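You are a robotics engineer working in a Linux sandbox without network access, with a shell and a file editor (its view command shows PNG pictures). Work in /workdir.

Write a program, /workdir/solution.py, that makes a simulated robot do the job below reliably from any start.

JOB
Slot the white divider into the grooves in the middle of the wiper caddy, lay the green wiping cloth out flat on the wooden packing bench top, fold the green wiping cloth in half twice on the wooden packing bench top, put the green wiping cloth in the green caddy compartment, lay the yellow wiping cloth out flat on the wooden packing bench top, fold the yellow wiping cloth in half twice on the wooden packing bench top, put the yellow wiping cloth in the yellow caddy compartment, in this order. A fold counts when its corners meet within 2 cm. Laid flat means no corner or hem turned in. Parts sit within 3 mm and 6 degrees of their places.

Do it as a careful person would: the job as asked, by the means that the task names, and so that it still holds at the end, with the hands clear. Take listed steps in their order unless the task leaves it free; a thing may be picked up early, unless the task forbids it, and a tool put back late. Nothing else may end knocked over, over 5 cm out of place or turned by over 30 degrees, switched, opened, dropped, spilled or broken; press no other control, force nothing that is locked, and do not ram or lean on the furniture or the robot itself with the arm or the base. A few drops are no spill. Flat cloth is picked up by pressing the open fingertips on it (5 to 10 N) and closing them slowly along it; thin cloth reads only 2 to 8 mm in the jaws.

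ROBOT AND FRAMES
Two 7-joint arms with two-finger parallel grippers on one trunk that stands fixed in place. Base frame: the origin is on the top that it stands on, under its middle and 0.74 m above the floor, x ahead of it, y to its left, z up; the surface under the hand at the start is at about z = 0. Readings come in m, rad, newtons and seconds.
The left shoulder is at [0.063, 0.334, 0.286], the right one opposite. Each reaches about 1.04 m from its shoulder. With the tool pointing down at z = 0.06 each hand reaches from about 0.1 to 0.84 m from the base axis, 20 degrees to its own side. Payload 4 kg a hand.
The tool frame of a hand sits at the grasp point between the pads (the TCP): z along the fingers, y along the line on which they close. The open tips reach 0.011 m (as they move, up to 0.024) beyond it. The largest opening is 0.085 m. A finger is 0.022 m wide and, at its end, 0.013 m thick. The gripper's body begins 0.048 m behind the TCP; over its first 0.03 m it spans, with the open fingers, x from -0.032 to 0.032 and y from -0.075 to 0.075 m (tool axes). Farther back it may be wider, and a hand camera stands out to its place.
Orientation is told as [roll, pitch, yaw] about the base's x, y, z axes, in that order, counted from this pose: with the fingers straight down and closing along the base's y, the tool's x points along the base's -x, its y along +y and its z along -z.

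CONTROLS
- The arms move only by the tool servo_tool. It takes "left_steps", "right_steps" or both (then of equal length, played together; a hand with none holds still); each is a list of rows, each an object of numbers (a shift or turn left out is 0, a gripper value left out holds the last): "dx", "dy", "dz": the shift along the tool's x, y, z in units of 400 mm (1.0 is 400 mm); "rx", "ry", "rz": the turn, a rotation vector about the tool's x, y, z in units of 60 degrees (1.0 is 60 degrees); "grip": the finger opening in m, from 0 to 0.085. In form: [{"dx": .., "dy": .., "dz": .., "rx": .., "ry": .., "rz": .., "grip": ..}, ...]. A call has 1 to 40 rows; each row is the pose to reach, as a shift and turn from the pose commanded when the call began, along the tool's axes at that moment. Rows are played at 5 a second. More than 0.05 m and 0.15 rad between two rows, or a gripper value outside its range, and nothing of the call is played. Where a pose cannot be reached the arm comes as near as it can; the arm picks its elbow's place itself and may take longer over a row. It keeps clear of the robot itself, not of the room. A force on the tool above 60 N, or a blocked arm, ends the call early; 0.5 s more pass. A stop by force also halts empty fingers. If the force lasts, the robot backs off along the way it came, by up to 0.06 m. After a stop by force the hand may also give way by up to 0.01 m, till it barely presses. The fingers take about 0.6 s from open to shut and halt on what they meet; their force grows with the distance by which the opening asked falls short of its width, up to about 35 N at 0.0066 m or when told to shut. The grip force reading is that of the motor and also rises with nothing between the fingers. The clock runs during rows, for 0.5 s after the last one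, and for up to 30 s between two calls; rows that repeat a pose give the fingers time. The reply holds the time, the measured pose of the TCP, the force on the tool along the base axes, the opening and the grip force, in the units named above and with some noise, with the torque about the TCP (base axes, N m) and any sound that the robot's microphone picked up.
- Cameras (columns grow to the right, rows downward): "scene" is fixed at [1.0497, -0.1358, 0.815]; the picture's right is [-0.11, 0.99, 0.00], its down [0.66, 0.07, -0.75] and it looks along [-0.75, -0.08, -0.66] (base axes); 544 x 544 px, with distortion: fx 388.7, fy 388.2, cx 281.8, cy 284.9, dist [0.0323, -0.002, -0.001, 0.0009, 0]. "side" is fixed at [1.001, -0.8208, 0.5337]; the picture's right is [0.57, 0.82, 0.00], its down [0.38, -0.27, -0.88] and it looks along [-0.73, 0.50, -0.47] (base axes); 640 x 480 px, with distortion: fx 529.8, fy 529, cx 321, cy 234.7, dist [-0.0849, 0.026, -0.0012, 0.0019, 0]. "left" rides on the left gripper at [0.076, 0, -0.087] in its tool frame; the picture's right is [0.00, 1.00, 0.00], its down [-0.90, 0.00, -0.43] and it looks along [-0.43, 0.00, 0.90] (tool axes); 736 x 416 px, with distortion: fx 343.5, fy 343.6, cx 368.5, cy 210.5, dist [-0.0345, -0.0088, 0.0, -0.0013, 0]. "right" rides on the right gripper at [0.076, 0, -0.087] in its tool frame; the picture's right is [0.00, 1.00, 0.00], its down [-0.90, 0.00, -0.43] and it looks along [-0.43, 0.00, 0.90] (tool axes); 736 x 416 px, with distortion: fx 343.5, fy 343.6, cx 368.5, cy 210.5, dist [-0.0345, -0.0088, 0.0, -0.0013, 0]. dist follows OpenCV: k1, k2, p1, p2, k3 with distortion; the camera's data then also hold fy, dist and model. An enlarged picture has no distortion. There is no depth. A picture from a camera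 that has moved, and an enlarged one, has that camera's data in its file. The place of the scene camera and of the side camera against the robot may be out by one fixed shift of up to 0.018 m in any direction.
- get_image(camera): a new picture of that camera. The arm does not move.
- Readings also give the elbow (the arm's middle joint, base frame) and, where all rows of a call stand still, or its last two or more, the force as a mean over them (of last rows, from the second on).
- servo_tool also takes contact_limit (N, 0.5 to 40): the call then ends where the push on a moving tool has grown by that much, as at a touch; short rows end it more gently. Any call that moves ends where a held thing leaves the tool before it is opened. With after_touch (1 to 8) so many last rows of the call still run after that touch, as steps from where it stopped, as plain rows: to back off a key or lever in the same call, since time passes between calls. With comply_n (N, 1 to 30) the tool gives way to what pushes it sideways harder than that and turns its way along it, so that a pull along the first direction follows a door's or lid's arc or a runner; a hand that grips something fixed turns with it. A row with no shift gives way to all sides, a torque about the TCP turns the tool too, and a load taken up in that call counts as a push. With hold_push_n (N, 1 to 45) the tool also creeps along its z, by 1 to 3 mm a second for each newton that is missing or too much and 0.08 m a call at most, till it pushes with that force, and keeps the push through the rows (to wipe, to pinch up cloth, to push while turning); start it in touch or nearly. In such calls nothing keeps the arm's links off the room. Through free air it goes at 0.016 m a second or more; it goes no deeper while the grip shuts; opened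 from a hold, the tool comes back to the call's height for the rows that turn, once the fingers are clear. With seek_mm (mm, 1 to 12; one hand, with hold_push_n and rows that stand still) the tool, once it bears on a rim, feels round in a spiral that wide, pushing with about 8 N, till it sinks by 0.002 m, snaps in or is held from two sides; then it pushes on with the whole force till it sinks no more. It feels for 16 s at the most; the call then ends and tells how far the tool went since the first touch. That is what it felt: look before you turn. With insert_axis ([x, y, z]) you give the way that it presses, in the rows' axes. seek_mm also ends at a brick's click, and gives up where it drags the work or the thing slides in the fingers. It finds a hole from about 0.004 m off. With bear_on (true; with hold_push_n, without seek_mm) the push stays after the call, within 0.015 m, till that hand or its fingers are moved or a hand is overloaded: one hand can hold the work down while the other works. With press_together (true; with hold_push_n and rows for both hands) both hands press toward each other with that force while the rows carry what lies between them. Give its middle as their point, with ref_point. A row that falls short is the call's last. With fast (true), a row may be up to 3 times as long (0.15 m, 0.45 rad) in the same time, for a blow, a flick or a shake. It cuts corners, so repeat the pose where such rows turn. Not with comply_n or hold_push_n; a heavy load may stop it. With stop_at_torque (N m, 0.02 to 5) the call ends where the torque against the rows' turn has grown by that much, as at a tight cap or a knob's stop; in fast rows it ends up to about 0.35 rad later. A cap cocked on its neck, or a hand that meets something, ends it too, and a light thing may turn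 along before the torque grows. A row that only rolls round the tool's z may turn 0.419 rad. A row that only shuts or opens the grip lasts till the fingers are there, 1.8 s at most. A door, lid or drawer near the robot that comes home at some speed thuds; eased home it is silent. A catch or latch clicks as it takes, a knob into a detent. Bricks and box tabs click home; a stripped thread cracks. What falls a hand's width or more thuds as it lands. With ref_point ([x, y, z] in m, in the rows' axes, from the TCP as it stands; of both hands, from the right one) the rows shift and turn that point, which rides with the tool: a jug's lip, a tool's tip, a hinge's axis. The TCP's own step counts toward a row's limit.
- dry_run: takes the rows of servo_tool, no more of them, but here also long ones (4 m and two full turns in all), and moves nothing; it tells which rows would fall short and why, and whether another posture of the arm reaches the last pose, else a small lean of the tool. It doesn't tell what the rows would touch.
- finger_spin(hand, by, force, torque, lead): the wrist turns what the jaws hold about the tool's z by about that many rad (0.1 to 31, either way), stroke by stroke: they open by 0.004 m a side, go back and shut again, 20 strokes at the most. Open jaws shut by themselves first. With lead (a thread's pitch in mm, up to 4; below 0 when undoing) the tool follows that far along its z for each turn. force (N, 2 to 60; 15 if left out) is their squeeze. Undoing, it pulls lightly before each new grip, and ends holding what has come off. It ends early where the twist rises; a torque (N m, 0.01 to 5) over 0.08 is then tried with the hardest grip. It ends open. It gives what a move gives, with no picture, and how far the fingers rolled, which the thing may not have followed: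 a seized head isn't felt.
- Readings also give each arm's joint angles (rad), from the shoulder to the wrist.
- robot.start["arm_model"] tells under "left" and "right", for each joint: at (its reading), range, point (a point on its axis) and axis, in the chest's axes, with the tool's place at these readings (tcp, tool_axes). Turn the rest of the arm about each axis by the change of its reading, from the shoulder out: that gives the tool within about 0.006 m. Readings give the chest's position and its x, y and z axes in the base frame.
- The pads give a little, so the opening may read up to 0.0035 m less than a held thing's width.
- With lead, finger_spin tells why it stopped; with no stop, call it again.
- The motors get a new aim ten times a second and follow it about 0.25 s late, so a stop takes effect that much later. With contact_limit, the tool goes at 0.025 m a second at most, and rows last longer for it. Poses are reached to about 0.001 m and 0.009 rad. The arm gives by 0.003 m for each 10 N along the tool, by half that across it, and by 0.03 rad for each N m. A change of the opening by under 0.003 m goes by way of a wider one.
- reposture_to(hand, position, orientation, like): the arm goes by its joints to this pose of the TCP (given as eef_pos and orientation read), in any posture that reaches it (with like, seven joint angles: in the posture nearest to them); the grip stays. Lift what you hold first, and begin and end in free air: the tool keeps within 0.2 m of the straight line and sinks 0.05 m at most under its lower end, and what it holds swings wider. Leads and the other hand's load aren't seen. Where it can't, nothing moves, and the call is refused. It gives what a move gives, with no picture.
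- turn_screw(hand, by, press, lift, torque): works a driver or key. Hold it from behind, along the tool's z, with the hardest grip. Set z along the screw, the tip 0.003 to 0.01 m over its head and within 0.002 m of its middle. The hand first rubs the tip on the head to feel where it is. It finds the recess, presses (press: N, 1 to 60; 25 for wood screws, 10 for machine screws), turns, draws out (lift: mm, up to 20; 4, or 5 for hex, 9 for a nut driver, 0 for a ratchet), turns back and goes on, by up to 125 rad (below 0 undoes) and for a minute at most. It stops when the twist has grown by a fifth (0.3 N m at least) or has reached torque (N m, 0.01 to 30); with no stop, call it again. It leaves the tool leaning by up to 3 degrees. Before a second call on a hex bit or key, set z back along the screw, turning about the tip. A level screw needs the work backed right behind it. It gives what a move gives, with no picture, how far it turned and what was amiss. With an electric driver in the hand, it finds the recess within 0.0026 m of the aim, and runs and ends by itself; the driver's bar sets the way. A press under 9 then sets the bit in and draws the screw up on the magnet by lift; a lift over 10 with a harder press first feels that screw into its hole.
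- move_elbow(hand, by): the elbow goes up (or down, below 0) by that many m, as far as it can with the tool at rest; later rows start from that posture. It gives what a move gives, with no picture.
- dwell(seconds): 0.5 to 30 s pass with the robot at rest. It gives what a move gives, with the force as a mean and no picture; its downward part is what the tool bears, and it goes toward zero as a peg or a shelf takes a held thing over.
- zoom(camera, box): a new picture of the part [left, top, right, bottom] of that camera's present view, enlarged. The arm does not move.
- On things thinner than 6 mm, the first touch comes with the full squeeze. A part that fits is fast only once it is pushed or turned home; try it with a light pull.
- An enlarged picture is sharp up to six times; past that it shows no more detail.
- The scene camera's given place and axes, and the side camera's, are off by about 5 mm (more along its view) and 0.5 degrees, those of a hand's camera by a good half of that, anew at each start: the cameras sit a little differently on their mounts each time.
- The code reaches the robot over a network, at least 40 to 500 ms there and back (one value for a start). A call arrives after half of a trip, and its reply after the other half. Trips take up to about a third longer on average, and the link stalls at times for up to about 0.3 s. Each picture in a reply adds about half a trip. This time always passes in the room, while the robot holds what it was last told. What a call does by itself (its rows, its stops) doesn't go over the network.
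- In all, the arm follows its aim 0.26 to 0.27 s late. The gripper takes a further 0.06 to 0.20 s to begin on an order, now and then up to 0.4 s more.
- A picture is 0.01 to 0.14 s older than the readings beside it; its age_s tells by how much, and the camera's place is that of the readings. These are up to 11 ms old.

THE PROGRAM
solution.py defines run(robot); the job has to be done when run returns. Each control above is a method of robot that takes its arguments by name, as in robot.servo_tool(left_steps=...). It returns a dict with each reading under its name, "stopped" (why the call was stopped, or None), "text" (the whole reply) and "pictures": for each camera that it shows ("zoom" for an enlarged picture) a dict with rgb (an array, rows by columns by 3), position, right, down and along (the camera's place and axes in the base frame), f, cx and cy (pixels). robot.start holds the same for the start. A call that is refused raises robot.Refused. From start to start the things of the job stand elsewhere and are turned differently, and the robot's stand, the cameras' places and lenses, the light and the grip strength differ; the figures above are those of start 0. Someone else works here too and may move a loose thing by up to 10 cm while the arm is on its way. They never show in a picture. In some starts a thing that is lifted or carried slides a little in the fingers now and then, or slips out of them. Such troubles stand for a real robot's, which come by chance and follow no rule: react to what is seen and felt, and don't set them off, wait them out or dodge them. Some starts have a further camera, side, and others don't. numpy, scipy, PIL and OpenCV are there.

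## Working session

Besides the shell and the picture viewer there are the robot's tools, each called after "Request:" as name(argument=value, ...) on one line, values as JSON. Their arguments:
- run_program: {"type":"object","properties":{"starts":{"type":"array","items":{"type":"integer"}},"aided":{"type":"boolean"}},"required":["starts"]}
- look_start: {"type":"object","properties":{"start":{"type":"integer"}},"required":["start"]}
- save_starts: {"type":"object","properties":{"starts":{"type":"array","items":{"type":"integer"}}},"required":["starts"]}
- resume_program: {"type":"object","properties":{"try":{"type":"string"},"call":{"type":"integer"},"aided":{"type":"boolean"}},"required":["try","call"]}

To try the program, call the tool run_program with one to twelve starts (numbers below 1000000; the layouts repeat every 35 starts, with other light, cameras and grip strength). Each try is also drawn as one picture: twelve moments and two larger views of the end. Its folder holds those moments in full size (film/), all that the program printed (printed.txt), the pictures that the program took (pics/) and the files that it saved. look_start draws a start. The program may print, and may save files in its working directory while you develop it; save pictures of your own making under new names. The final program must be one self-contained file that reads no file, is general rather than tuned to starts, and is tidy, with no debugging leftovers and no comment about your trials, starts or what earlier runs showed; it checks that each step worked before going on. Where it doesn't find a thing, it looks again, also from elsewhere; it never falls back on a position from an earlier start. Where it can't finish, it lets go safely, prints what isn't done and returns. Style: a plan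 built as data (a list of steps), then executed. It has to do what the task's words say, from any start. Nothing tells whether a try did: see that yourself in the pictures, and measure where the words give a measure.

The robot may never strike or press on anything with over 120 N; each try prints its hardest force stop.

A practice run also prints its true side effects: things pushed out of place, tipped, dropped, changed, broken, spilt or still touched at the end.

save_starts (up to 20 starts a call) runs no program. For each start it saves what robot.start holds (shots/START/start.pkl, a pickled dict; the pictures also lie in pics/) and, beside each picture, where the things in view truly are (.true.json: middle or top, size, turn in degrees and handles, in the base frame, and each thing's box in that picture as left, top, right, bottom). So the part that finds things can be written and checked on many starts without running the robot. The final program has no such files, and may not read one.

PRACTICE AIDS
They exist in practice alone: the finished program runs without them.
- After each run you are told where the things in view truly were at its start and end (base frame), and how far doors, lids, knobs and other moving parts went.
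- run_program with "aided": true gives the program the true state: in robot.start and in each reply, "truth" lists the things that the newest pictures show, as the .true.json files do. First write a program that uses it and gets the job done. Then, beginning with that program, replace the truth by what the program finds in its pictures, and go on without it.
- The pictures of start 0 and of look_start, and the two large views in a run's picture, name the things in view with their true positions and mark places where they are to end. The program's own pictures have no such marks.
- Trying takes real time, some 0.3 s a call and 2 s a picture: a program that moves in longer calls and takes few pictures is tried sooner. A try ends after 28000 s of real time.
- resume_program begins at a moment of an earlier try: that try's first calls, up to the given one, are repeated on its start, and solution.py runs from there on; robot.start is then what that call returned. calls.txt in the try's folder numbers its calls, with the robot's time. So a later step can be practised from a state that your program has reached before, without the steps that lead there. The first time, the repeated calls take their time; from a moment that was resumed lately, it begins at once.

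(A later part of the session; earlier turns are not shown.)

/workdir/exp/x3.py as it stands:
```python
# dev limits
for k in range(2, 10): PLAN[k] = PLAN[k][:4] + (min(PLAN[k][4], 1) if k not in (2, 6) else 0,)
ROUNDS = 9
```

```bash
cd /workdir; cat src/c_job.py
```

```text
# ---------------------------------------------------------------- the job

class Job:
    """The steps of the job. Each one looks at its result and raises Trouble where that is not right."""

    def __init__(self, robot):
        self.bot = Bot(robot)
        self.where, self.half = {}, {}
        self.work = self.view = None

    # ------------------------------------------------------------ finding things

    def survey(self):
        """Finds the caddy and the cloths, and sets both hand cameras right by the bench's colour and the caddy's rim."""
        bot = self.bot
        for shift in ((0, 0), (0.05, -0.2), (0, 0.2)):
            spots = {"left": np.add((0.35, 0.22), shift), "right": np.add((0.33, -0.45), shift)}
            bot.move({h: (overhead(h, spots[h], 0.6, 0), WIDE) for h in HANDS})
            pics, bot.gains = {}, {}
            for h in HANDS:
                pic = bot.picture(h)
                bot.gains[h] = white_balance(pic, spots[h] * (1, 0.5))
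                pics[h] = {**pic, "rgb": (pic["rgb"] * bot.gains[h]).astype(np.uint8)}
            score, centre, angle = best_match(pics["left"], spots["left"], RIM, 0.55, caddy_score)
            if score > 0.7:
                break
        else:
            raise Trouble("the caddy was not found")
        self.where = {colour: spot_cloth(pics["right"], spots["right"], colour) for colour in COLOURS}
        found = []
        for side in (-1, 1):
            bot.move({"left": overhead("left", centre, 0.34, angle - side * np.pi / 2)}, hold=1)
            pic = bot.picture("left")
            found.append(measure_caddy(pic, centre, angle))
        self.place_caddy((found[0][0] + found[1][0]) / 2, (found[0][1] + found[1][1]) / 2)
        bot.calibrate("left", pic, found[1][0] - self.caddy)
        self.half = {colour: label_side(pic, self.caddy, self.angle, colour) for colour in COLOURS}
        pic = self.look_down("right", self.caddy, 0.4, self.angle + np.pi / 2)
        bot.calibrate("right", pic, measure_caddy(pic, self.caddy, self.angle)[0] - self.caddy)
        self.edge = front_edge(pic, np.array([self.caddy[0] + 0.1, self.wall - 0.06]))
        places = {side: np.array([self.edge - 0.16, self.caddy[1] + side * (self.caddy[1] - self.wall + 0.182)]) for side in (1, -1)}
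        self.side = 1 if abs(places[1][1]) < abs(places[-1][1]) and bench_share(pics["left"], places[1]) > 0.8 else -1
        self.work = places[self.side]
        note(bot, "caddy", r3(self.caddy), r3(self.angle), "edge", r3(self.edge), r3(self.work), r3(bench_share(pics["left"], places[1])), "bias", {h: r3(v) for h, v in bot.bias.items()})  # dev

    def place_caddy(self, centre, angle):
        self.caddy, self.angle = centre, angle
        self.axes = np.array([along(angle), along(angle + np.pi / 2)])
        self.wall = centre[1] - np.abs(self.axes[:, 1]) @ CADDY / 2

    def view_caddy(self):
        """A close picture of the caddy, from which its place is taken anew."""
        pic = self.look_down("left", self.caddy, 0.34, self.angle - np.pi / 2)
        self.place_caddy(*measure_caddy(pic, self.caddy, self.angle))
        return pic

    def find_caddy_again(self):
        pic = self.look_down("left", self.caddy, 0.55, 0)
        self.place_caddy(*best_match(pic, self.caddy, RIM, 0.36, caddy_score)[1:])
        self.view_caddy()
        note(self.bot, "caddy", r3(self.caddy), r3(self.angle))  # dev

    @staticmethod
    def parked(hand):
        """Where a hand waits while the other one works."""
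        return Pose((0.5, 0.55 if hand == "left" else -0.38, 0.32), np.pi + 0.6)

    def look_down(self, hand, spot, height, facing, box=None):
        """A picture from that hand's camera, with the other hand out of the way."""
        self.bot.move({h: (overhead(h, spot, height, facing) if h == hand else self.parked(h), WIDE) for h in HANDS}, hold=1)
        pic = self.bot.picture(hand, box)
        for h in HANDS:
            self.bot.settle(h)
        return pic

    def look_over(self, spot, height, box=None):
        if spot[1] > 0.12:
            return self.look_down("left", spot, height, np.pi / 2 if spot[1] < 0.3 else 0, box)
        return self.look_down("right", spot, height, 0, box)

    def search(self, colour):
        for y in (-0.5, -0.1, 0.25):
            spot = np.array([0.33, self.caddy[1] + y])
            found = spot_cloth(self.look_over(spot, 0.6), spot, colour)
            if found is not None:
                return found
        raise Trouble(f"the {colour} cloth was not found")

    def look(self, colour, z=0.002, first=0.5, close=False):
        """A view from above with the whole cloth in it."""
        shots = [(0.36, CLOSE_BOX)] * 2 * close + [(height, BOX) for height in (first, 0.55, 0.6, 0.6, 0.6)]
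        for height, box in shots:
            spot = self.search(colour) if self.where[colour] is None else self.where[colour]
            pic = self.look_over(spot, height, box)
            view = Lying(pic, colour, spot, z)
            self.where[colour] = view.centre if view.found else None
            if view.found and view.whole:
                self.view = view
                draw(self.bot, view, colour[0])  # dev
                fine(pic, view, z, colour)  # dev
                return view
        raise Trouble(f"the {colour} cloth could not be seen whole")

    def is_clear(self, pose, opening):
        """Whether a hand in that pose keeps off the caddy's walls, the divider and the robot's feet."""
        points = hand_outline(pose, opening)
        x, y = np.abs((points[points[:, 2] < RIM + 0.006, :2] - self.caddy) @ self.axes.T).T
        outside = (x > CADDY[0] / 2 + 0.008) | (y > CADDY[1] / 2 + 0.008)
        inside = (x > 0.016) & (x < CADDY[0] / 2 - 0.012) & (y < CADDY[1] / 2 - 0.012)
        feet = np.array([*(SHOULDER[h][:2] for h in HANDS), (0, 0)])
        return (outside.all() or inside.all()) and np.linalg.norm(points[:, None, :2] - feet, axis=-1).min() > 0.09

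    # ------------------------------------------------------------ the divider

    def find_divider(self):
        for shift in ((0, 0.15), (0.08, -0.1), (-0.05, 0.3)):
            pic = self.look_down("left", self.caddy + shift, 0.55, 0)
            score, centre, angle = best_match(pic, self.caddy, 0.03, 0.48, divider_score)
            if score > 35:
                return centre, angle
        raise Trouble("the divider was not found")

    def size_up_divider(self, centre, angle, z):
        out = bearing("left", centre)
        self.bot.move({"left": (overhead("left", centre, 0.34, out + wrap(angle + np.pi / 2 - out, np.pi)), WIDE)}, hold=1)
        found = measure_divider(self.bot.picture("left"), centre, angle, z)
        note(self.bot, "divider", np.round(np.r_[found[0], np.degrees(found[1]), found[2:]], 4).tolist())  # dev
        return found

    def take_divider(self):
        """Grasps the standing divider by its middle. Gives the grab, and the length that the divider showed."""
        bot = self.bot
        centre, angle, length, _ = self.size_up_divider(*self.find_divider(), DIVIDER[2])
        if abs(length - DIVIDER[0]) > 0.012:
            raise Trouble("the divider does not look right")
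        grab = Pose(at(centre, 0.012), jaw_yaw("left", centre, angle + np.pi / 2))
        bot.move({"left": (grab.by(0.11 * UP), 0.045)})
        again = measure_divider(bot.picture("left"), centre, angle)
        if distance(again[0], centre) > 0.004 or abs(wrap(again[1] - angle, np.pi)) > 0.05:
            raise Trouble("the divider has moved")
        bot.move({"left": grab.by(0.036 * UP)})
        if bot.move({"left": grab}, contact_limit=5):
            raise Trouble("the fingers met something on their way to the divider")
        bot.grip(0, "left")
        if abs(bot.gap("left") - DIVIDER[1]) > 0.006:
            bot.grip(0.045, "left")
            raise Trouble("the divider was missed")
        return grab, length

    def slot_divider(self):
        bot = self.bot
        grab, length = self.take_divider()
        try:
            self.lower_into_grooves(grab)
        except Trouble:
            if bot.holds("left"):
                bot.rise(0.085, "left")
                bot.move({"left": grab.by(0.075 * UP)}, {"left": grab.by(0.03 * UP)}, step=0.03)
                bot.move({"left": grab.by(-0.004 * UP)}, contact_limit=12)
            raise
        finally:
            bot.grip(0.035, "left")
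            bot.rise(0.1, "left")
        pic = self.view_caddy()
        centre, angle, seen, _ = measure_divider(pic, self.caddy, self.angle + np.pi / 2, RIM)
        note(bot, "seated", np.round(np.r_[centre - self.caddy, wrap(angle - self.angle - np.pi / 2, np.pi), seen - length], 4).tolist())  # dev
        if distance(centre, self.caddy) > 0.003 or abs(wrap(angle - self.angle - np.pi / 2, np.pi)) > 0.05 or abs(seen - length) > 0.005:
            raise Trouble("the divider does not sit in its grooves")

    def lower_into_grooves(self, grab):
        """One end goes in first and is eased against its wall, which lines the other end up."""
        bot, way = self.bot, self.axes[1]
        slot = Pose(at(self.caddy, 0.016), jaw_yaw("left", self.caddy, self.angle))

        def over(shift, aside, z, tilt=0.0):
            return {"left": Pose(slot.p + at((aside, shift) @ self.axes, z), slot.yaw, -way * tilt)}

        bot.move({"left": grab.by(0.072 * UP)}, over(-0.003, 0, 0.068, 0.045), step=0.03)
        for aside in (0, -0.0018, 0.0018):
            bot.move(over(-0.003, aside, 0.048, 0.045), hold=1)
            if bot.move(over(-0.003, aside, 0.0365, 0.045), contact_limit=6):
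                note(bot, "in touch", r3(bot.aim["left"].p))  # dev
                continue
            bot.move(over(0.002, aside, 0.0365, 0.045), step=0.002, hold=1)
            bot.move(over(0.0015, aside, 0.031), over(0.0005, aside, 0.02), over(0.0005, aside, -0.004), contact_limit=8)
            note(bot, "in", r3(bot.aim["left"].p), bot.last["left_ft_force"])  # dev
            if bot.aim["left"].p[2] > slot.p[2] + 0.004:
                stuck, swings = bot.aim["left"], 0.025 * np.sin(np.linspace(0, 2 * np.pi, 25))
                bot.play({"left": [(Pose(stuck.p + at(self.axes[0] * s * DIVIDER[0] / 2), stuck.yaw + s), None) for s in swings]}, hold_push_n=7)
                bot.move(over(0, aside, -0.004), contact_limit=8)
                note(bot, "in wiggled", r3(bot.aim["left"].p), bot.last["left_ft_force"])  # dev
            if bot.aim["left"].p[2] < slot.p[2] + 0.004:
                return
            break
        raise Trouble("the divider did not go down in its grooves")

    # ------------------------------------------------------------ handling cloth

    def pinch_pose(self, hand, spot, closing, near=None, leaning=(0.0, 0.0)):
        """Both fingertips on the bench about that spot, or None where the hand cannot get there."""
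        side, yaw = np.array([-closing[1], closing[0]]), jaw_yaw(hand, spot, heading(closing), near)
        for lean in sorted(np.arange(-0.54, 0.55, 0.02), key=lambda lean: abs(lean - side @ leaning)):
            pose = Pose(at(spot + np.clip(lean / 20, -0.006, 0.006) * side, 0.011 * abs(np.sin(lean))), yaw, side * lean)
            if 0.252 < stretch(hand, pose) and stretch(hand, pose.by(0.03 * UP)) < 0.722 and self.is_clear(pose, PINCH):
                return pose
        return None

    def pinch_pair(self, spots, closings, turn=0.0):
        """Pinch poses for both hands that leave the wrists room to carry the cloth to the work place, or None."""
        def strain(yaw):
            return max(abs(yaw + t - np.pi - bearing(h, p)) for h in HANDS for p, t in ((spots[h], 0), (self.work, turn)))

        line = unit(spots["left"] - spots["right"])
        leans = splay({"left": spots["left"] - 0.012 * line, "right": spots["right"]})
        yaw = min(heading(line) + np.pi * np.arange(-1, 4), key=strain)
        grabs = {h: self.pinch_pose(h, spots[h], closings[h], yaw, leans[h]) for h in HANDS}
        crowded = any(distance(spots[a], SHOULDER[b][:2]) < 0.21 for a, b in (HANDS, HANDS[::-1]))
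        if None in grabs.values() or strain(yaw) > 2.85 or crowded:
            return None
        left, right = (grabs[h].p[:2] - 0.12 * grabs[h].lean for h in HANDS)
        return grabs if (left - right) @ line > CAMERA_ROOM - 0.008 else None

    def approach(self, grabs, opening):
        """Brings the fingertips to just above those poses."""
        def above(pose, z):
            return pose.by(z * UP + pose.R[:, 2] * shortfall(opening))

        idle = {h: self.parked(h) for h in HANDS if not self.bot.holds(h)}
        self.bot.move(idle | {h: (within_reach(h, above(g, 0.1)), opening) for h, g in grabs.items()},
                      *({h: above(g, z) for h, g in grabs.items()} for z in (0.04, 0.02, 0.008)))

    def pinch(self, grabs, opening=PINCH, push=8, creep=(0.0, 0.0)):
        """Presses the open fingertips on the cloth and closes them slowly, while the hands shift by `creep`."""
        bot = self.bot
        if grabs is None or None in grabs.values():
            raise Trouble("the cloth is out of reach")
        self.approach(grabs, opening)
        bot.play({h: [(bot.aim[h].by(-0.004 * UP), opening)] * 6 for h in grabs}, hold_push_n=push)
        stages = np.r_[np.linspace(0, 1, round(opening / 0.005) + 1)[1:], 1]
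        bot.play({h: [(bot.aim[h].by(at(creep) * s), opening * (1 - s)) for s in stages] for h in grabs}, hold_push_n=push)
        note(bot, "closed", [(r3(cross(bot.aim[h].R[:2, 1], np.array(bot.last[h + "_moment"][:2]))), bot.last[h + "_ft_force"][2]) for h in grabs]) if opening > CLASP else 0  # dev
        bot.move({h: (bot.aim[h], 0) for h in grabs}, hold=1)
        note(bot, "pinch", [(h[0], r3(bot.aim[h].p), r3(grabs[h].lean), bot.gap(h)) for h in grabs])  # dev
        if not bot.holds(*grabs):
            bot.grip(opening, *grabs)
            raise Trouble("a pinch missed the cloth")

    def carry(self, held, *stops, step=0.03, hold=0):
        """Moves held poses as one body: their middle to each (x, y, z) in turn, turned by a fourth value if given."""
        middle, legs = np.mean([pose.p for pose in held.values()], 0), []
        for stop in stops:
            turn = sum(stop[3:])
            places = {h: stop[:3] + turned(turn) @ at(pose.p - middle) for h, pose in held.items()}
            legs.append({h: within_reach(h, Pose(places[h], held[h].yaw + turn, lean)) for h, lean in splay(places).items()})
        self.bot.move(*legs, step=step, hold=hold)
        if not self.bot.holds(*held):
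            raise Trouble("the cloth slipped out of the fingers")

    def shake(self, *hands):
        """Shakes the hanging cloth up and down to loosen its folds."""
        bot = self.bot
        bot.play({h: [(within_reach(h, bot.aim[h].by(z * UP)), 0) for z in (0.11, 0) * 3 + (0, 0)] for h in hands}, fast=True)

    def held(self, *hands):
        return {h: self.bot.aim[h] for h in hands}

    def draw_in(self, held, length, margin, low):
< truncated lines 268-304 >
                if pose and self.is_clear(end, width) and 0.245 < stretch(hand, end) < 0.725:
                    note(self.bot, "IRON", hand, r3(way), width)  # dev
                    mark({hand: pose})  # dev
                    self.approach({hand: pose}, 0.004)
                    self.spread({hand: pose}, way, [(gap, gap / 2) for gap in np.linspace(0.004, width, 10)])
                    return True
        return False

    def drop(self, way, *hands):
        """Opens the fingers just above the bench and draws them off the cloth."""
        bot = self.bot
        bot.grip(0.035, *hands)
        bot.move(*({h: within_reach(h, bot.aim[h].by(at(way * 0.015, z))) for h in hands} for z in (0.02, 0.12)))

    def let_go(self):
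        """Puts down whatever the hands hold and takes them up."""
        bot = self.bot
        for hand in HANDS:
            if not bot.holds(hand):
                with suppress(Trouble):
                    if hand in bot.shut:
                        bot.grip(0.05, hand)
                    bot.rise(0.15, hand)
                    bot.move({hand: self.parked(hand)})
        holding = [h for h in HANDS if bot.holds(h)]
        with suppress(Trouble):
            if any(bot.aim[h].p[2] > 0.13 or bot.aim[h].p[0] > self.edge - 0.03 for h in holding):
                bot.rise(0.42, *holding)
                self.draw_in(self.held(*holding), SIDE, 0.04, 0.04)
        for hand in holding:
            with suppress(Trouble):
                bot.grip(0.05, hand)
                bot.rise(0.18, hand)
        for hand in HANDS:
            bot.settle(hand)

    # ------------------------------------------------------------ laying a cloth out flat

    def lay_flat(self, colour):
        """Unfolds the cloth round by round: by one edge while it is a heap, then by a hem, and at last by strokes."""
        avoid, spin, strokes = [], 0.0, 0
        for _ in range(ROUNDS):
            view = self.look(colour)
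            if self.is_flat(view) and self.fold_grabs(view):
                note(self.bot, "FLAT")  # dev
                return
            try:
                strokes += 1
                crease = strokes < 3 and self.choose_crease(view)
                if crease and self.iron(*crease):
                    continue
                hem = self.choose_hem(view, avoid, spin)
                grabs, strokes = hem[0] if hem else self.choose_edge(view, avoid), 0
                avoid += [grab.p[:2] for grab in grabs.values()]
                self.pinch(grabs)
                self.where[colour] = self.work
                if hem:
                    self.lay_by_hem(*hem[1:], bunched=view.area < 0.85 * SIDE ** 2)
                else:
                    self.trail(*grabs)
                avoid, spin = [self.bot.aim[h].p[:2] for h in grabs], hem[1] if hem else 0.0
            except Trouble as trouble:
                note(self.bot, "TROUBLE", trouble)  # dev
                self.let_go()
        raise Trouble(f"the {colour} cloth would not lie flat")

    @staticmethod
    def is_flat(view):
        size, (stray, blunt) = view.box()[2], view.misfit()
        square = np.abs(size - SIDE).max() < 0.012 and np.ptp(size) < 0.009 and stray < 0.009 and blunt < 0.011
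        return square and view.tips()[0][0] < 0.0065 and view.relief() < 0.3

    @staticmethod
    def choose_crease(view):
        """The place of a crease or a curled corner that a stroke may take out, and the stroke's way, or None."""
        if view.area < 0.88 * SIDE ** 2 or view.box()[2].min() < SIDE - 0.035:
            return None
        (missing, tip, out), (place, way) = view.tips()[0], view.lump()
        if view.relief() > 0.22:
            at_corner = missing > 0.0065 and distance(place, tip) < 0.035
            outward = np.linalg.norm(view.outline - place - 0.03 * way, axis=1).min() < 0.035
            return (place, out) if at_corner else (place, way) if outward and view.misfit()[1] < 0.04 else None
        return (tip - 0.01 * out, out) if 0.0065 < missing < 0.016 and view.misfit()[0] < 0.012 else None

    def choose_hem(self, view, avoid, spin):
        """The best hem that both hands can take: their grabs, the turn that sets it along y, and the way to draw it.
        A cloth that is nearly flat goes round by quarter turns, so that each hem in its turn trails over the bench's edge."""
        options = []
        for flaw, *ends in view.hems():
            tried = [sum(distance(end[0], spot) < 0.055 for spot in avoid) for end in ends]
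            for left, right in (ends, ends[::-1]):
                line = left[0] - right[0]
                turn, way = wrap(np.pi / 2 - heading(line)), np.sign(cross(line, left[2]))
                cost = flaw + 0.8 * way + 0.5 * sum(tried) + 2.5 * min(tried)
                if view.area < 0.8 * SIDE ** 2:
                    cost += 0.4 * abs(turn)
                else:
                    cost += 2.0 * (way > 0) + 1.2 * (abs(turn) < 0.8) + 0.7 * (turn * spin < -1)
                if abs(turn) < 1.9 and cost < 12.5:
                    options.append((cost, dict(zip(HANDS, (left, right))), turn, way))
        for cost, ends, turn, way in sorted(options, key=lambda option: option[0]):
            spots = {h: tip + INSET @ (u, v) for h, (tip, u, v) in ends.items()}
            grabs = min(map(view.room_at, spots.values())) > 0.03 and self.pinch_pair(spots, {h: end[2] for h, end in ends.items()}, turn)
            if grabs:
                note(self.bot, "RELAY cost", r3(cost), "span", r3(distance(*(e[0] for e in ends.values()))), "turn", r3(turn), "way", way)  # dev
                mark(grabs)  # dev
                return grabs, turn, way
        return None

    def choose_edge(self, view, avoid):
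        """A grab for one hand alone: on a smooth piece of the cloth's edge, or else in its middle."""
        places = [(30, view.centre, along(angle)) for angle in np.arange(4) * np.pi / 4]
        for index in range(0, len(view.outline), 8):
            site = view.edge(index, 1)
            u, v = site.ways(1)
            places.append((site.flaw, site.tip + 0.022 * u + 0.015 * v, u))
        for flaw, spot, u in sorted(places, key=lambda place: place[0] + 40 * (view.room_at(place[1]) < 0.035)
                                    + 3 * sum(distance(place[1], other) < 0.05 for other in avoid)):
            for hand in ("right", "left"):
                grab = self.pinch_pose(hand, spot, u)
                if grab is not None:
                    note(self.bot, "PICK flaw", r3(flaw), hand)  # dev
                    mark({hand: grab})  # dev
                    return {hand: grab}
        raise Trouble("the cloth is out of reach")

    def lay_by_hem(self, turn, way, bunched):
        """Lifts the pinched hem and lays the cloth down anew."""
        held = self.held(*HANDS)
        start = (held["left"].p + held["right"].p)[:2] / 2
        path = ((0, 0.05), (0.1, 0.13), (0.4, 0.22), (0.7, 0.28), (1, 0.3))
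        self.carry(held, *((*(start + (self.work - start) * s), z, turn * s) for s, z in path), step=0.04)
        if bunched:
            self.shake(*HANDS)
        if way < 0:
            unheld = max(SIDE - 2 * INSET[0] - distance(held["left"].p, held["right"].p), 0)
            self.draw_in(self.held(*HANDS), SIDE - INSET[1] - PINCH / 2, 0.003 + 0.25 * unheld, 0.024)
        else:
            self.draw_out(self.held(*HANDS))
        self.smooth_out(along(0) * way, *HANDS)

    def trail(self, hand):
        """Shakes the cloth out from one hand and trails it over the bench's edge, so that a corner shows."""
        bot = self.bot
        start = bot.aim[hand]
        high = Pose((self.work[0], start.p[1], 0.36), bearing(hand, self.work) + np.pi)
        bot.move(*({hand: within_reach(hand, pose)} for pose in (start.by(0.2 * UP), high)))
        self.shake(hand)
        self.carry(self.held(hand), at(high.p, 0.42))
        self.draw_in(self.held(hand), SIDE, 0.07, 0.03)
        self.drop(-along(0), hand)

    # ------------------------------------------------------------ folding and stowing

    def fold_grabs(self, view):
        centre, (u, v), size = view.box()
        return self.pinch_pair({h: centre + s * v * (size[1] / 2 - 0.013) for h, s in zip(HANDS, (1, -1))}, {h: u for h in HANDS})

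    def lay_doubled(self, hands, opening, turn):
        """Lifts the pinched middle line, so that the halves come together, and lays them down."""
        held = self.held(*hands)
        middle = np.mean([pose.p[:2] for pose in held.values()], 0)
        self.carry(held, (*middle, 0.125), (*middle, 0.14, turn), step=0.025)
        self.draw_in(self.held(*hands), (SIDE - opening) / 2, 0.035, 0.012)
        note(self.bot, "laid", [(self.bot.gap(h), self.bot.last[h + "_finger_force"]) for h in hands])  # dev
        self.drop(-along(0), *hands)

    def strip_gap(self, colour, size):
        """Looks at the cloth that has been folded once, to that size, and tells how far apart its corners are."""
        view = self.look(colour, 0.0034, 0.36)
        note(self.bot, "STRIP extra", r3(view.box()[2] - size), "overhang", r3(view.overhang(size)), "gap", r3(view.corner_gap(along(0))))  # dev
        if (view.box()[2] - size).min() < -0.014 or view.misfit()[1] > 0.02:
            return SIDE
        return max(view.overhang(size), view.corner_gap(along(0)))

    def stack_gap(self, colour, way, z=0.007):
        """The same for the cloth that has been folded twice and has its corners that way."""
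        view = self.look(colour, z, 0.36, close=True)
        size, gap = view.box()[2], view.corner_gap(way)
        note(self.bot, "STACK size", r3(size), "gap", r3(gap), "misfit", r3(view.misfit()), "relief", r3(view.relief()))  # dev
        snap(self.bot, "folded", [*view.centre, z], 0.095, cam="scene")  # dev
        return gap if 0.114 < size.min() and size.max() < 0.153 and view.misfit()[0] < 0.025 else SIDE

    def fold_once(self, colour):
        _, (u, _), size = self.view.box()
        self.pinch(self.fold_grabs(self.view))
        self.lay_doubled(HANDS, PINCH, -heading(u))
        self.where[colour] = np.array([self.edge - 0.1, self.work[1]])
        if self.strip_gap(colour, size * (0.5, 1)) > CORNER_GAPS[0]:
            raise Trouble("the corners do not meet")

    def pinch_strip(self, colour):
        """Pinches the strip's middle till both layers have come along, which shows in the jaws and in the strip's ends.
        Gives the opening that did it and the way across the strip along the pinched crest."""
        bot, size = self.bot, self.view.box()[2]
        for opening, push in DEEP_PINCHES:
            centre, (u, v), _ = self.view.box()
            closing = along(heading(v) - SKEW)
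            with suppress(Trouble):
                self.pinch({"left": self.pinch_pose("left", centre - 0.01 * u + 0.0035 * v, closing, np.pi)}, opening, push)
            if bot.holds("left"):
                ends = strip_ends(bot.picture("left"), colour, bot.aim["left"].p[:2], v)
                note(bot, "ENDS", opening, push, r3(ends), "shrink", r3(size[1] - sum(ends)), "gap", bot.gap("left"), bot.last["left_finger_force"])  # dev
                keep(cv2.resize(bot.picture("left", [160, 0, 576, 416])["rgb"][..., ::-1], (400, 400)), "ends")  # dev
                if bot.gap("left") > DEEP_GAP and size[1] - sum(ends) > 0.55 * opening and abs(ends[1] - ends[0] - 0.003) < 0.011:
                    return opening, heading(u) - SKEW
                self.spread(self.held("left"), closing, [(gap, 0) for gap in np.linspace(0, min(opening + 0.006, WIDE), 11)])
            bot.rise(0.12, "left")
            gap = self.strip_gap(colour, size)
            if self.view.relief() > 0.25 and self.iron(*self.view.lump()):
                gap = self.strip_gap(colour, size)
            if gap > CORNER_GAPS[0]:
                break
        raise Trouble("the two layers did not come up together")

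    def fold_again(self, colour):
        """Doubles the strip. Where the halves land a little askew, the stack is taken up and laid down once more."""
        opening, crest = self.pinch_strip(colour)
        self.lay_doubled(["left"], opening, -np.pi / 2 - crest)
        gap = self.stack_gap(colour, along(0))
        if CORNER_GAPS[1] - 0.002 < gap < 0.028:
            self.clasp(-along(0))
            self.draw_in(self.held("left"), SIDE / 2 - BITE + 0.01, 0.03, 0.014)
            self.unclasp(-along(0))
            gap = self.stack_gap(colour, along(0))
        if gap > CORNER_GAPS[1]:
            raise Trouble("the corners do not meet")

    def clasp(self, way):
        """Pins the folded cloth with one finger, pushes its last fold up against it with the other one,
        and lifts it, turned so that this fold would lead that way."""
        centre, (u, _), size = self.view.box()
        spot, turn = centre - u * (size[0] / 2 - BITE + CLASP / 2), wrap(heading(way) - heading(-u))
        grab = Pose(at(spot, 0.003), jaw_yaw("left", spot, heading(u), np.pi - turn / 2), TILT * u)
        self.pinch({"left": grab}, CLASP, creep=u * (CLASP - 0.01) / 2)
        snap(self.bot, "clasp", [*spot + 0.03 * u, 0.01], 0.09, cam="scene")  # dev
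        start = self.bot.aim["left"].p[:2]
        self.carry(self.held("left"), (*start, 0.02), (*(start + 0.03 * u), 0.075), (*(start + 0.06 * u), 0.13), (*(start + 0.06 * u), 0.13, turn))
        note(self.bot, "clasped", self.bot.gap("left"), self.bot.last["left_finger_force"])  # dev

    def unclasp(self, way):
        """Opens the fingers while they go on that way, so that the fold falls forward, and takes them up."""
        bot = self.bot
        bot.play({"left": [(bot.aim["left"].by(at(way * (gap - 0.012) / 3)), gap) for gap in (0.02, 0.028, 0.036, 0.044, 0.044)]})
        bot.move(*({"left": bot.aim["left"].by(at(way * s, z))} for s, z in ((0.002, 0.012), (0.015, 0.035), (0.015, 0.13))), step=0.025)

    def stow(self, colour):
        """Draws the folded cloth over the rim into its compartment."""
        self.find_caddy_again()
        self.look(colour, 0.007, 0.36)
        goal, way = self.caddy + self.half[colour] * self.axes[0] * (CADDY[0] / 4 + 0.002), -self.side * self.axes[1]
        self.clasp(way)
        held = self.held("left")
        self.carry(held, at(goal - 0.125 * way, 0.13), hold=2)
        path = ((-0.125, 0.11), (-0.07, 0.085), (-0.02, 0.05), (0.012, 0.028), (0.024, 0.014))
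        self.carry(held, *(at(goal + way * s, z) for s, z in path), step=0.02, hold=1)
        self.unclasp(way)
        self.where[colour] = goal
        gap = self.stack_gap(colour, -way, 0.011)
        note(self.bot, "STOW off", r3(self.view.centre - goal), r3(np.abs((self.view.outline - goal) @ self.axes.T).max(0)))  # dev
        if np.abs((self.view.outline - goal) @ self.axes.T).max() > CADDY[1] / 2:
            raise Trouble("the cloth is not inside its compartment")
        if gap > CORNER_GAPS[1] + 0.001:
            raise Trouble("the fold has come apart")
```

```bash
cd /workdir; cat src/d_plan.py src/z_dev.py; cat /tmp/xg.py; cat /tmp/x3.py; cat tools/build.sh tools/var.sh; cat /tmp/sub.py
```

```text
# ---------------------------------------------------------------- the plan

COLOURS = ("green", "yellow")

# Each step: what it is, what does it and with what, how many steps to go back when it fails, how often it may fail.
PLAN = [
    ("find the caddy and the cloths", Job.survey, (), 0, 3),
    ("slot the divider into the caddy", Job.slot_divider, (), 1, 8),
]
for _colour in COLOURS:
    PLAN += [
        (f"lay the {_colour} cloth out flat", Job.lay_flat, (_colour,), 0, 1),
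        (f"fold the {_colour} cloth in half", Job.fold_once, (_colour,), 1, 4),
        (f"fold the {_colour} cloth in half again", Job.fold_again, (_colour,), 2, 4),
        (f"put the {_colour} cloth in its compartment", Job.stow, (_colour,), 3, 3),
    ]


def run(robot):
    job, index, failures = Job(robot), 0, [0] * len(PLAN)
    while index < len(PLAN):
        text, action, arguments, back, allowed = PLAN[index]
        try:
            note(job.bot, "STEP", text)  # dev
            action(job, *arguments)
            index += 1
        except (Trouble, robot.Refused) as trouble:
            print(f"Could not {text}: {trouble}.")
            note(job.bot, "FAILED", trouble)  # dev
            job.let_go()
            failures[index] += 1
            if failures[index] > allowed:
                break
            index -= back
    for text, *_ in PLAN[index:]:
        print("Not done:", text)


_LOG = open("log.txt", "a")
_N = [0]
_CAM = {}
def r3(x):
    return np.round(np.array(x, float), 3).tolist()
def note(bot, *a):
    print(f"[{bot.last['time_s']:.0f}]", *a, file=_LOG, flush=True)
def keep(im, tag):
    _N[0] += 1
    cv2.imwrite(f"v{_N[0]:02d}_{tag}.png", im)
    return _N[0]
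def draw(bot, view, tag):
    m = view.map
    im = np.ascontiguousarray(m.rgb[..., ::-1].transpose(1, 0, 2)[::-1, ::-1])
    P = lambda p: tuple(int(round(300 - x * 1000)) for x in (np.asarray(p)[:2] - m.centre)[::-1])
    for c in view.corners[:5]:
        cv2.circle(im, P(c.tip), 2, (0, 0, 255), -1)
        x, y = P(c.tip - 0.016 * unit(c.back + c.ahead))
        cv2.putText(im, f"{c.flaw:.1f}", (x - 14, y + 5), 0, 0.6, (255, 0, 0), 1, cv2.LINE_AA)
    x, y = np.clip(P(view.centre), 200, 400)
    n = keep(im[y - 200:y + 200, x - 200:x + 200], tag)
    _CAM["last"] = (im, P, x, y, f"v{n:02d}_{tag}.png")
    note(bot, f"look {n} {tag} area {view.area / SIDE ** 2:.3f} at {r3(view.centre)} flaws {np.round([c.flaw for c in view.corners[:4]], 1).tolist()} hems {np.round([h[0] for h in view.hems()[:1]], 1).tolist()} box {r3(view.box()[2])} misfit {r3(view.misfit())} relief {view.relief():.2f}")
def mark(grabs):
    im, P, x, y, name = _CAM["last"]
    for h, g in grabs.items():
        cv2.line(im, P(g.p + g.R[:, 1] * PINCH / 2), P(g.p - g.R[:, 1] * PINCH / 2), (0, 0, 255) if h == "left" else (255, 0, 255), 3)
    cv2.imwrite(name, im[y - 200:y + 200, x - 200:x + 200])
def snap(bot, tag, point, half=0.22, cam=None):
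    cam = cam or SIDE_CAM(bot)
    pic = bot.robot.start["pictures"].get(cam) or _CAM.get(cam) or _CAM.setdefault(cam, bot.picture(cam))
    u = project(pic, point); r = half * pic["f"] / distance(point, pic["position"])
    H, W = pic["rgb"].shape[:2]
    u = np.clip(u, r, [W - r, H - r])
    keep(cv2.resize(bot.picture(cam, [int(v) for v in (*(u - r), *(u + r))])["rgb"][..., ::-1], (400, 400)), tag)
_run = run
def run(robot):
    import traceback
    try:
        _run(robot)
    except Exception as e:
        print(traceback.format_exc()[-900:], file=_LOG, flush=True); print("EXC", repr(e)[:150])
def SIDE_CAM(bot):
    if "has" not in _CAM:
        try: _CAM["side"] = bot.picture("side"); _CAM["has"] = True
        except Exception: _CAM["has"] = False
    return "side" if _CAM["has"] else "scene"
def fine(pic, view, z, colour):
    import pickle
    pickle.dump(({**pic, "rgb": cv2.imencode(".jpg", pic["rgb"], [1, 96])[1]}, colour, view.map.centre, z), open(f"w{_N[0]:02d}.pkl", "wb"))
    if z > 0.005:
        keep(np.ascontiguousarray(Map(pic, view.centre, z, 0.1, 0.0005).rgb[..., ::-1].transpose(1, 0, 2)[::-1, ::-1]), "fine")
def setup(robot, caddy=(0.345, 0.315), work=(0.4, 0.04), side=-1, edge=0.552, where=None):
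    job = Job(robot); job.place_caddy(np.array(caddy), 0.0); job.edge = edge; job.work = np.array(work); job.side = side
    job.half = {"green": 1, "yellow": -1}
    for h in HANDS:
        job.bot.gains[h] = white_balance(job.bot.picture(h), job.bot.aim[h].p[:2] * (0.8, 0.5))
    job.where["green"] = job.work if where is None else np.array(where)
    return job
def own(bot, h, tag):
    keep(cv2.resize(bot.picture(h, [160, 0, 576, 416])["rgb"][..., ::-1], (400, 400)), tag)
def gaps(bot, tag):
    note(bot, "gaps", tag, bot.gap("left"), bot.gap("right"), bot.last["left_finger_force"], bot.last["right_finger_force"], bot.last["left_ft_force"], bot.last["right_ft_force"])
def sideview(job, centre, way, hand="left", z=0.07, dist=0.2):
    bot = job.bot
    eye = at(centre + way * 0.12, 0.13)
    pose = Pose(eye, heading(way) + np.pi, -way * 0.35)
    bot.move({h: (within_reach(h, pose.by(-pose.R @ CAMERA + (0, 0, 0.03))) if h == hand else job.parked(h), WIDE) for h in HANDS}, hold=1)
    snap2(bot, "edge", hand, at(centre, 0.01), 0.09)
    bot.rise(0.2, hand)
def snap2(bot, tag, cam, point, half):
    pic = bot.picture(cam)
    u = project(pic, point); r = half * pic["f"] / distance(point, pic["position"])
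    H, W = pic["rgb"].shape[:2]; r = min(r, H / 2 - 1)
    u = np.clip(u, r, [W - r, H - r])
    keep(cv2.resize(bot.picture(cam, [int(v) for v in (*(u - r), *(u + r))])["rgb"][..., ::-1], (400, 400)), tag)
def start(robot):
    job = setup(robot, where=(0.45, 0.04)); job.look("green", 0.0034, 0.36); return job
def clasp(job, rim, inward, bite, opening, tilt, turn=0, hand="left", push=8):
    spot = rim + inward * (bite - opening / 2)
    grab = Pose(at(spot, 0.002), jaw_yaw(hand, spot, heading(inward), np.pi - turn / 2), tilt * inward)
    job.pinch({hand: grab}, opening, push, creep=inward * (opening - 0.01) / 2)
    gaps(job.bot, "clasp")
def fold_over(job, sense=-1, bite=0.038, opening=0.052, tilt=0.05, over=0.0, lean=0.0, low=0.012, colour="green", shots=True, du=0.0):
    bot = job.bot
    centre, (u, v), size = job.view.box()
    centre = centre + du * u
    way = sense * job.side * v; r = size[1] / 2 - bite
    clasp(job, centre - way * size[1] / 2, way, bite, opening, tilt)
    note(bot, "held at", r3((bot.aim["left"].p[:2] - centre) @ way + size[1] / 2))
    if shots: own(bot, "left", "clasp")
    yaw = bot.aim["left"].yaw
    def go(*path, **k): bot.move(*({"left": Pose(at(centre + way * s, z), yaw, -way * l)} for s, z, l in path), **k)
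    go((-r, 0.015, 0), (-0.75 * r, 0.05, 0), (-0.35 * r, 0.085, 0), (0.1 * r, 0.095, 0.3 * lean), step=0.02)
    if shots: snap(bot, "apex", [*centre, 0.04], 0.13, cam="scene")
    go((0.55 * r, 0.065, 0.7 * lean), (0.9 * r + over, low + 0.018, lean), (r + over, low, lean), step=0.02, hold=1)
    gaps(bot, "placed"); snap(bot, "placed", [*(centre + way * 0.07), 0.02], 0.1, cam="scene")
    p = bot.aim["left"]
    bot.play({"left": [(p.by(at(way * (gap - 0.006) / 2)), gap) for gap in (0.014, 0.022, 0.03, 0.03)]})
    if shots: snap(bot, "open", [*(centre + way * 0.07), 0.02], 0.1, cam="scene")
    p = bot.aim["left"]
    bot.move(*({"left": p.by(at(way * s, z))} for s, z in ((0.012, 0.006), (0.035, 0.016), (0.04, 0.12))), step=0.02)
    job.where[colour] = centre + way * 0.07 - du * u
    note(bot, "static end", r3(centre + way * size[1] / 2), r3(heading(u)))
    return job.stack_gap(colour, way)
def stow_hang(job, out, colour="green", bite=0.052, opening=0.066, tilt=0.08, shots=True, soft=None, push=8):
    bot = job.bot
    centre, axes, size = job.view.box()
    k = int(np.argmax(np.abs(axes @ out))); out = axes[k] * np.sign(axes[k] @ out)
    way = job.axes[1] * np.sign(job.axes[1] @ out); turn = wrap(heading(way) - heading(out))
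    goal = job.caddy + job.half[colour] * job.axes[0] * (CADDY[0] / 4 + 0.002)
    clasp(job, centre + out * size[k] / 2, -out, bite, opening, tilt, push=push)
    if soft: bot.grip(bot.gap("left") - soft, "left"); bot.shut.add("left"); gaps(bot, "soft")
    if shots: snap(bot, "clasp", [*(centre + 0.02 * out + (0.04, 0)), 0.02], 0.06, cam="scene")
    held = job.held("left"); start = held["left"].p[:2]
    top = 0.195 - bite
    job.carry(held, (*start, 0.02), hold=1); gaps(bot, "off")
    job.carry(held, (*(start - 0.03 * out), 0.075), (*(start - 0.06 * out), top), hold=1); gaps(bot, "up")
    if shots: snap(bot, "hang", [*(start - 0.06 * out), top - 0.04], 0.09, cam="scene")
    job.carry(held, (*(goal - 0.125 * way), top, turn), hold=2)
    gaps(bot, "hang")
    end = 0.082 - bite
    path = ((-0.125, top - 0.035), (-0.07, 0.085), (end - 0.05, 0.05), (end - 0.015, 0.028), (end, 0.014))
    job.carry(held, *((*(goal + way * s), z, turn) for s, z in path), step=0.02, hold=1)
    gaps(bot, "in"); snap(bot, "in", [*goal, 0.02], 0.1, cam="scene")
    job.unclasp(way)
    job.where[colour] = goal
    job.stack_gap(colour, -way, 0.011)
    note(bot, "STOW off", r3(job.view.centre - goal), r3(np.abs((job.view.outline - goal) @ job.axes.T).max(0)))
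def cview(bot, xy, z=0.006, tag="c"):
    m = Map(bot.picture("left"), xy, z, 0.07, 0.00035)
    keep(np.ascontiguousarray(m.rgb[..., ::-1].transpose(1, 0, 2)[::-1, ::-1]), tag)
def stow_pin(job, out, colour="green", bite=0.066, opening=0.08, tilt=0.065, push=8, low=0.014):
    bot = job.bot
    centre, axes, size = job.view.box()
    k = int(np.argmax(np.abs(axes @ out))); out = axes[k] * np.sign(axes[k] @ out)
    way = job.axes[1] * np.sign(job.axes[1] @ out); turn = wrap(heading(way) - heading(out))
    goal = job.caddy + job.half[colour] * job.axes[0] * (CADDY[0] / 4 + 0.002)
    def cv(z=0.006): cview(bot, bot.aim["left"].p[:2] + (0.045, 0) - 0.03 * way, z)
    clasp(job, centre + out * size[k] / 2, -out, bite, opening, tilt, push=push); cv()
    held = job.held("left"); start = held["left"].p[:2]
    top = 0.195 - bite
    job.carry(held, (*start, 0.012), hold=1); gaps(bot, "off"); cv()
    job.carry(held, (*start, 0.02), (*(start - 0.03 * out), 0.075), (*(start - 0.06 * out), top), (*(goal - 0.125 * way), top, turn), hold=2)
    gaps(bot, "hang")
    end = 0.076 - bite
    path = ((-0.125, top - 0.035), (-0.07, 0.085), (end - 0.05, 0.05), (end - 0.015, 0.028), (end, low))
    job.carry(held, *((*(goal + way * s), z, turn) for s, z in path), step=0.02, hold=1)
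    gaps(bot, "in"); cv(0.01)
    p = bot.aim["left"]; p = Pose(at(p.p[:2], 0.007), p.yaw, -way * 0.1)
    bot.move({"left": p}, hold=1); gaps(bot, "down"); cv(0.01)
    bot.play({"left": [(p.by(at(way * (gap - 0.008) / 2, -shortfall(gap) + 0.05 * gap * 0)), gap) for gap in (*np.linspace(0.012, opening, 9), opening)]})
    gaps(bot, "spread"); cv(0.01)
    bot.rise(0.13, "left")
    job.where[colour] = goal
    job.stack_gap(colour, -way, 0.011)
    note(bot, "STOW off", r3(job.view.centre - goal), r3(np.abs((job.view.outline - goal) @ job.axes.T).max(0)))
def make_room(job):
    bot = job.bot
    p = Pose((0.375, 0.36, 0.1), np.pi)
    bot.move({"left": (p, 0)}, {"left": p.to((0.345, 0.37, 0.02))}, {"left": p.to((0.345, 0.43, 0.02))}, {"left": p.to((0.345, 0.41, 0.12))}, step=0.035)
    bot.shut.clear(); job.place_caddy(job.caddy + (0, 0.04), 0.0); job.view_caddy(); note(bot, "gaps caddy", r3(job.caddy), r3(job.angle))
def stow_low(job, out, colour="green", bite=0.052, opening=0.066, tilt=0.08, push=8, low=0.014, high=0.06, soft=None, lean=0.0, du=0.0):
    bot = job.bot
    centre, axes, size = job.view.box()
    k = int(np.argmax(np.abs(axes @ out))); out = axes[k] * np.sign(axes[k] @ out)
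    way = job.axes[1] * np.sign(job.axes[1] @ out); turn = wrap(heading(way) - heading(out))
    goal = job.caddy + job.half[colour] * job.axes[0] * (CADDY[0] / 4 + 0.002) + du * job.axes[0]
    def cv(z=0.006): cview(bot, bot.aim["left"].p[:2] + (0.04 - du, 0) - 0.035 * way, z)
    clasp(job, centre + out * size[k] / 2 + du * axes[0], -out, bite, opening, tilt, push=push)
    if soft: bot.grip(max(bot.gap("left") - soft, 0.001), "left"); bot.shut.add("left"); gaps(bot, "soft")
    yaw = bot.aim["left"].yaw + turn; start = bot.aim["left"].p[:2]
    def go(*path, **k): bot.move(*({"left": Pose(at(goal + way * s, z), yaw, -way * lean * l)} for s, z, l in path), **k)
    bot.move({"left": bot.aim["left"].by(0.008 * UP)})
    go((-0.19, 0.018, 0.5), step=0.02, hold=1); gaps(bot, "off"); cv()
    go((-0.15, 0.035, 1), (-0.115, high, 1), step=0.02, hold=1); gaps(bot, "up"); snap(bot, "up", [*(goal - 0.14 * way), 0.04], 0.09, cam="scene")
    end = 0.095 - bite
    go((-0.07, high, 1), step=0.02, hold=1); snap(bot, "up", [*(goal - 0.1 * way), 0.04], 0.09, cam="scene")
    go((end - 0.05, 0.04, 0.7), (end - 0.015, 0.025, 0.3), (end, low, 0), step=0.02, hold=1)
    gaps(bot, "in"); cv(0.01)
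    job.unclasp(way)
    job.where[colour] = goal
    job.stack_gap(colour, -way, 0.011)
    note(bot, "STOW off", r3(job.view.centre - goal), r3(np.abs((job.view.outline - goal) @ job.axes.T).max(0)))
def touch(job, xy, tilt=0.0, push=5):
    bot = job.bot
    p = Pose(at(xy, 0.008), np.pi, (0, tilt))
    bot.move({"left": (p.by(0.02 * UP), 0)}, {"left": p}); 
    bot.play({"left": [(p.by(-0.005 * UP), 0)] * 10}, hold_push_n=push)
    note(bot, "gaps touch", r3(xy), tilt, round(bot.aim["left"].p[2], 5), bot.last["left_ft_force"][2], r3(bot.aim["left"].lean), bot.last["left_moment"][0])
    bot.move({"left": p.by(0.015 * UP)})
def clasp_watch(job, sense, bite=0.042, opening=0.056, tilt=0.05, push=8, du=0.0):
    bot = job.bot
    centre, (u, v), size = job.view.box()
    way = sense * job.side * v
    spot = centre - way * (size[1] / 2 - bite + opening / 2) + du * u
    g = Pose(at(spot, 0.002), jaw_yaw("left", spot, heading(way), np.pi), tilt * way)
    job.approach({"left": g}, opening)
    def rep():
        a = bot.aim["left"]; m = np.array(bot.last["left_moment"]); f = np.array(bot.last["left_ft_force"])
        note(bot, "gaps gap", bot.gap("left"), bot.last["left_finger_force"], "lean", round(a.lean @ way, 4), "z", round(a.p[2] + shortfall(bot.gap("left")), 4), "f", r3([f[:2] @ way, f[2]]), "m", r3(cross(way, m[:2])))
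    rep()
    bot.play({"left": [(bot.aim["left"].by(-0.004 * UP), opening)] * 6}, hold_push_n=push); rep()
    gaps_ = np.linspace(opening, 0, 12)
    for a, b in ((0, 3), (3, 5), (5, 8), (8, 11)):
        p = bot.aim["left"]; p = Pose(p.p, g.yaw, g.lean)
        bot.play({"left": [(p.by(at(way * (gaps_[a] - x) * 0.41)), x) for x in (*gaps_[a + 1:b + 1], gaps_[b], gaps_[b])]}, hold_push_n=push); rep()
        own(bot, "left", "c")
    bot.move({"left": bot.aim["left"].by(0.02 * UP)}, hold=2); rep(); own(bot, "left", "c")
def clasp(job, rim, inward, bite, opening, tilt, turn=0, hand="left", push=8):
    bot = job.bot; thick = tilt
    def lean(gap): return inward * thick / (np.clip(gap, 0.01, bite) + 0.008)
    spot = rim + inward * (bite - opening / 2)
    g = Pose(at(spot, thick / 2 + 0.001), jaw_yaw(hand, spot, heading(inward), np.pi - turn / 2), lean(opening))
    job.approach({hand: g}, opening)
    bot.play({hand: [(Pose(bot.aim[hand].p - 0.004 * UP, g.yaw, g.lean), opening)] * 6}, hold_push_n=push)
    note(bot, "gaps m", r3(cross(inward, np.array(bot.last["left_moment"][:2]))))
    p = bot.aim[hand].p
    bot.play({hand: [(Pose(p + at(inward * (opening - max(gap, 0.008)) / 2), g.yaw, lean(gap)), gap) for gap in (*np.linspace(opening, 0, round(opening / 0.005) + 1)[1:], 0)]}, hold_push_n=push)
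    bot.move({hand: (bot.aim[hand], 0)}, hold=1)
    gaps(bot, "clasp")
def clasp(job, rim, inward, bite, opening, tilt, turn=0, hand="left", push=8):
    bot = job.bot
    spot = rim + inward * (bite - opening / 2)
    g = Pose(at(spot, 0.002), jaw_yaw(hand, spot, heading(inward), np.pi - turn / 2), tilt * inward)
    job.approach({hand: g}, opening)
    bot.play({hand: [(Pose(bot.aim[hand].p - 0.004 * UP, g.yaw, g.lean), opening)] * 6}, hold_push_n=push)
    note(bot, "gaps m", r3(cross(inward, np.array(bot.last["left_moment"][:2]))), "lean", round(bot.aim[hand].lean @ inward, 4))
    p = bot.aim[hand].p
    bot.play({hand: [(Pose(p + at(inward * (opening - gap) * 0.42), g.yaw, g.lean), gap) for gap in (*np.linspace(opening, 0, round(opening / 0.005) + 1)[1:], 0)]}, hold_push_n=push)
    bot.move({hand: (bot.aim[hand], 0)}, hold=1)
    gaps(bot, "clasp")
def clasp(job, rim, inward, bite, opening, tilt, turn=0, hand="left", push=8, drag=0.0, skew=0.0, creep=0.42):
    bot = job.bot
    spot = rim + inward * (bite - drag - opening / 2)
    inward = along(heading(inward) + skew)
    g = Pose(at(spot, 0.002), jaw_yaw(hand, spot, heading(inward), np.pi - turn / 2), tilt * inward)
    first = Pose(g.p, g.yaw, 0.01 * inward) if drag else g
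    job.approach({hand: first}, opening)
    bot.play({hand: [(Pose(bot.aim[hand].p - 0.004 * UP, g.yaw, first.lean), opening)] * 6}, hold_push_n=push)
    if drag:
        p = bot.aim[hand].p
        bot.play({hand: [(Pose(p + at(inward * drag * s), g.yaw, first.lean + t * (g.lean - first.lean)), opening) for s, t in ((0.3, 0), (0.6, 0), (1, 0), (1, 0), (1, 0.5), (1, 1), (1, 1))]}, hold_push_n=push)
        own(bot, "left", "drag")
    note(bot, "gaps m", r3(cross(inward, np.array(bot.last["left_moment"][:2]))), "lean", round(bot.aim[hand].lean @ inward, 4))
    p = bot.aim[hand].p
    bot.play({hand: [(Pose(p + at(inward * (opening - gap) * creep), g.yaw, g.lean), gap) for gap in (*np.linspace(opening, 0, round(opening / 0.005) + 1)[1:], 0)]}, hold_push_n=push)
    bot.move({hand: (bot.aim[hand], 0)}, hold=1)
    gaps(bot, "clasp")
def tries(job, trials):
    bot = job.bot
    centre, (u, v), size = job.view.box()
    for k in trials:
        k = dict(k); note(bot, "gaps TRIAL", k)
        way = k.pop("sense", 1) * job.side * v; bite = k.pop("bite", 0.042); opening = k.pop("opening", bite + 0.014)
        clasp(job, centre - way * size[1] / 2 + k.pop("du", 0) * u, way, bite, opening, k.pop("tilt", 0.05), **k)
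        own(bot, "left", "clasp")
        p = bot.aim["left"]
        bot.move({"left": p.by(0.015 * UP)}, {"left": p.by(at(0.02 * way, 0.05))}, step=0.02, hold=1); gaps(bot, "up")
        snap(bot, "up", p.p + (0.03, 0, 0.02), 0.08, cam="scene")
        bot.move({"left": p.by(0.012 * UP)}, step=0.02)
        job.spread({"left": p}, -way, [(gap, gap / 2) for gap in np.linspace(0.006, opening, 8)])
        cview(bot, centre - way * 0.1 + (0.02, 0), 0.002)
def tries(job, trials):
    bot = job.bot
    centre, (u, v), size = job.view.box()
    for k in trials:
        k = dict(k); note(bot, "gaps TRIAL", k)
        way = k.pop("sense", 1) * job.side * v; bite = k.pop("bite", 0.042); opening = k.pop("opening", bite + 0.012)
        clasp(job, centre - way * size[1] / 2 + k.pop("du", 0) * u, way, bite, opening, k.pop("tilt", 0.05), **k)
        own(bot, "left", "clasp")
        p = bot.aim["left"]
        bot.move({"left": p.by(0.008 * UP)}, hold=2); gaps(bot, "up")
        g0 = bot.gap("left")
        bot.play({"left": [(Pose(at(p.p[:2] - way * (gap - g0) * 0.42, 0.002 - shortfall(gap)), p.yaw, way * 0.02), gap if gap > g0 else 0) for gap in (g0, *np.linspace(0.012, opening, 8), opening)]})
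        gaps(bot, "open")
        bot.rise(0.07, "left")
        cview(bot, centre - way * 0.1 + (0.02, 0), 0.002)
# dev limits
for k in range(2, 10): PLAN[k] = PLAN[k][:4] + (min(PLAN[k][4], 1) if k not in (2, 6) else 0,)
ROUNDS = 16
_look = Job.look
def _limited(self, *a, **k):
    if self.bot.last["time_s"] > LIMIT: raise SystemError("dev time limit")
    return _look(self, *a, **k)
Job.look = _limited
LIMIT = 800
#!/bin/bash
# build.sh [extra.py]: dev build ; build.sh final: the tidy file
cd /workdir
if [ "$1" = final ]; then cat src/a_core.py src/b_vision.py src/c_job.py src/d_plan.py | grep -v '# dev$' > solution.py
else cat src/a_core.py src/b_vision.py src/c_job.py src/d_plan.py src/z_dev.py $1 > solution.py; fi
python3 -m py_compile solution.py && (python3 -m pyflakes solution.py 2>/dev/null; true)
#!/bin/bash
# var.sh lib 'python body of _run'
cd /workdir; cat $1 > /tmp/xv.py; echo "def _run(robot): $2" >> /tmp/xv.py; tools/build.sh /tmp/xv.py
def sub(f,a,b,n=1):
    s=open(f).read()
    assert s.count(a)>=1,(f,a)
    assert n==0 or s.count(a)==n,(f,a,s.count(a))
    open(f,'w').write(s.replace(a,b))
def between(f,a,b,new):
    s=open(f).read(); i=s.index(a); j=s.index(b,i) if b else len(s)
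    open(f,'w').write(s[:i]+new+s[j:])
A,B,C,D,Z=[f'/workdir/src/{x}.py' for x in('a_core','b_vision','c_job','d_plan','z_dev')]
```

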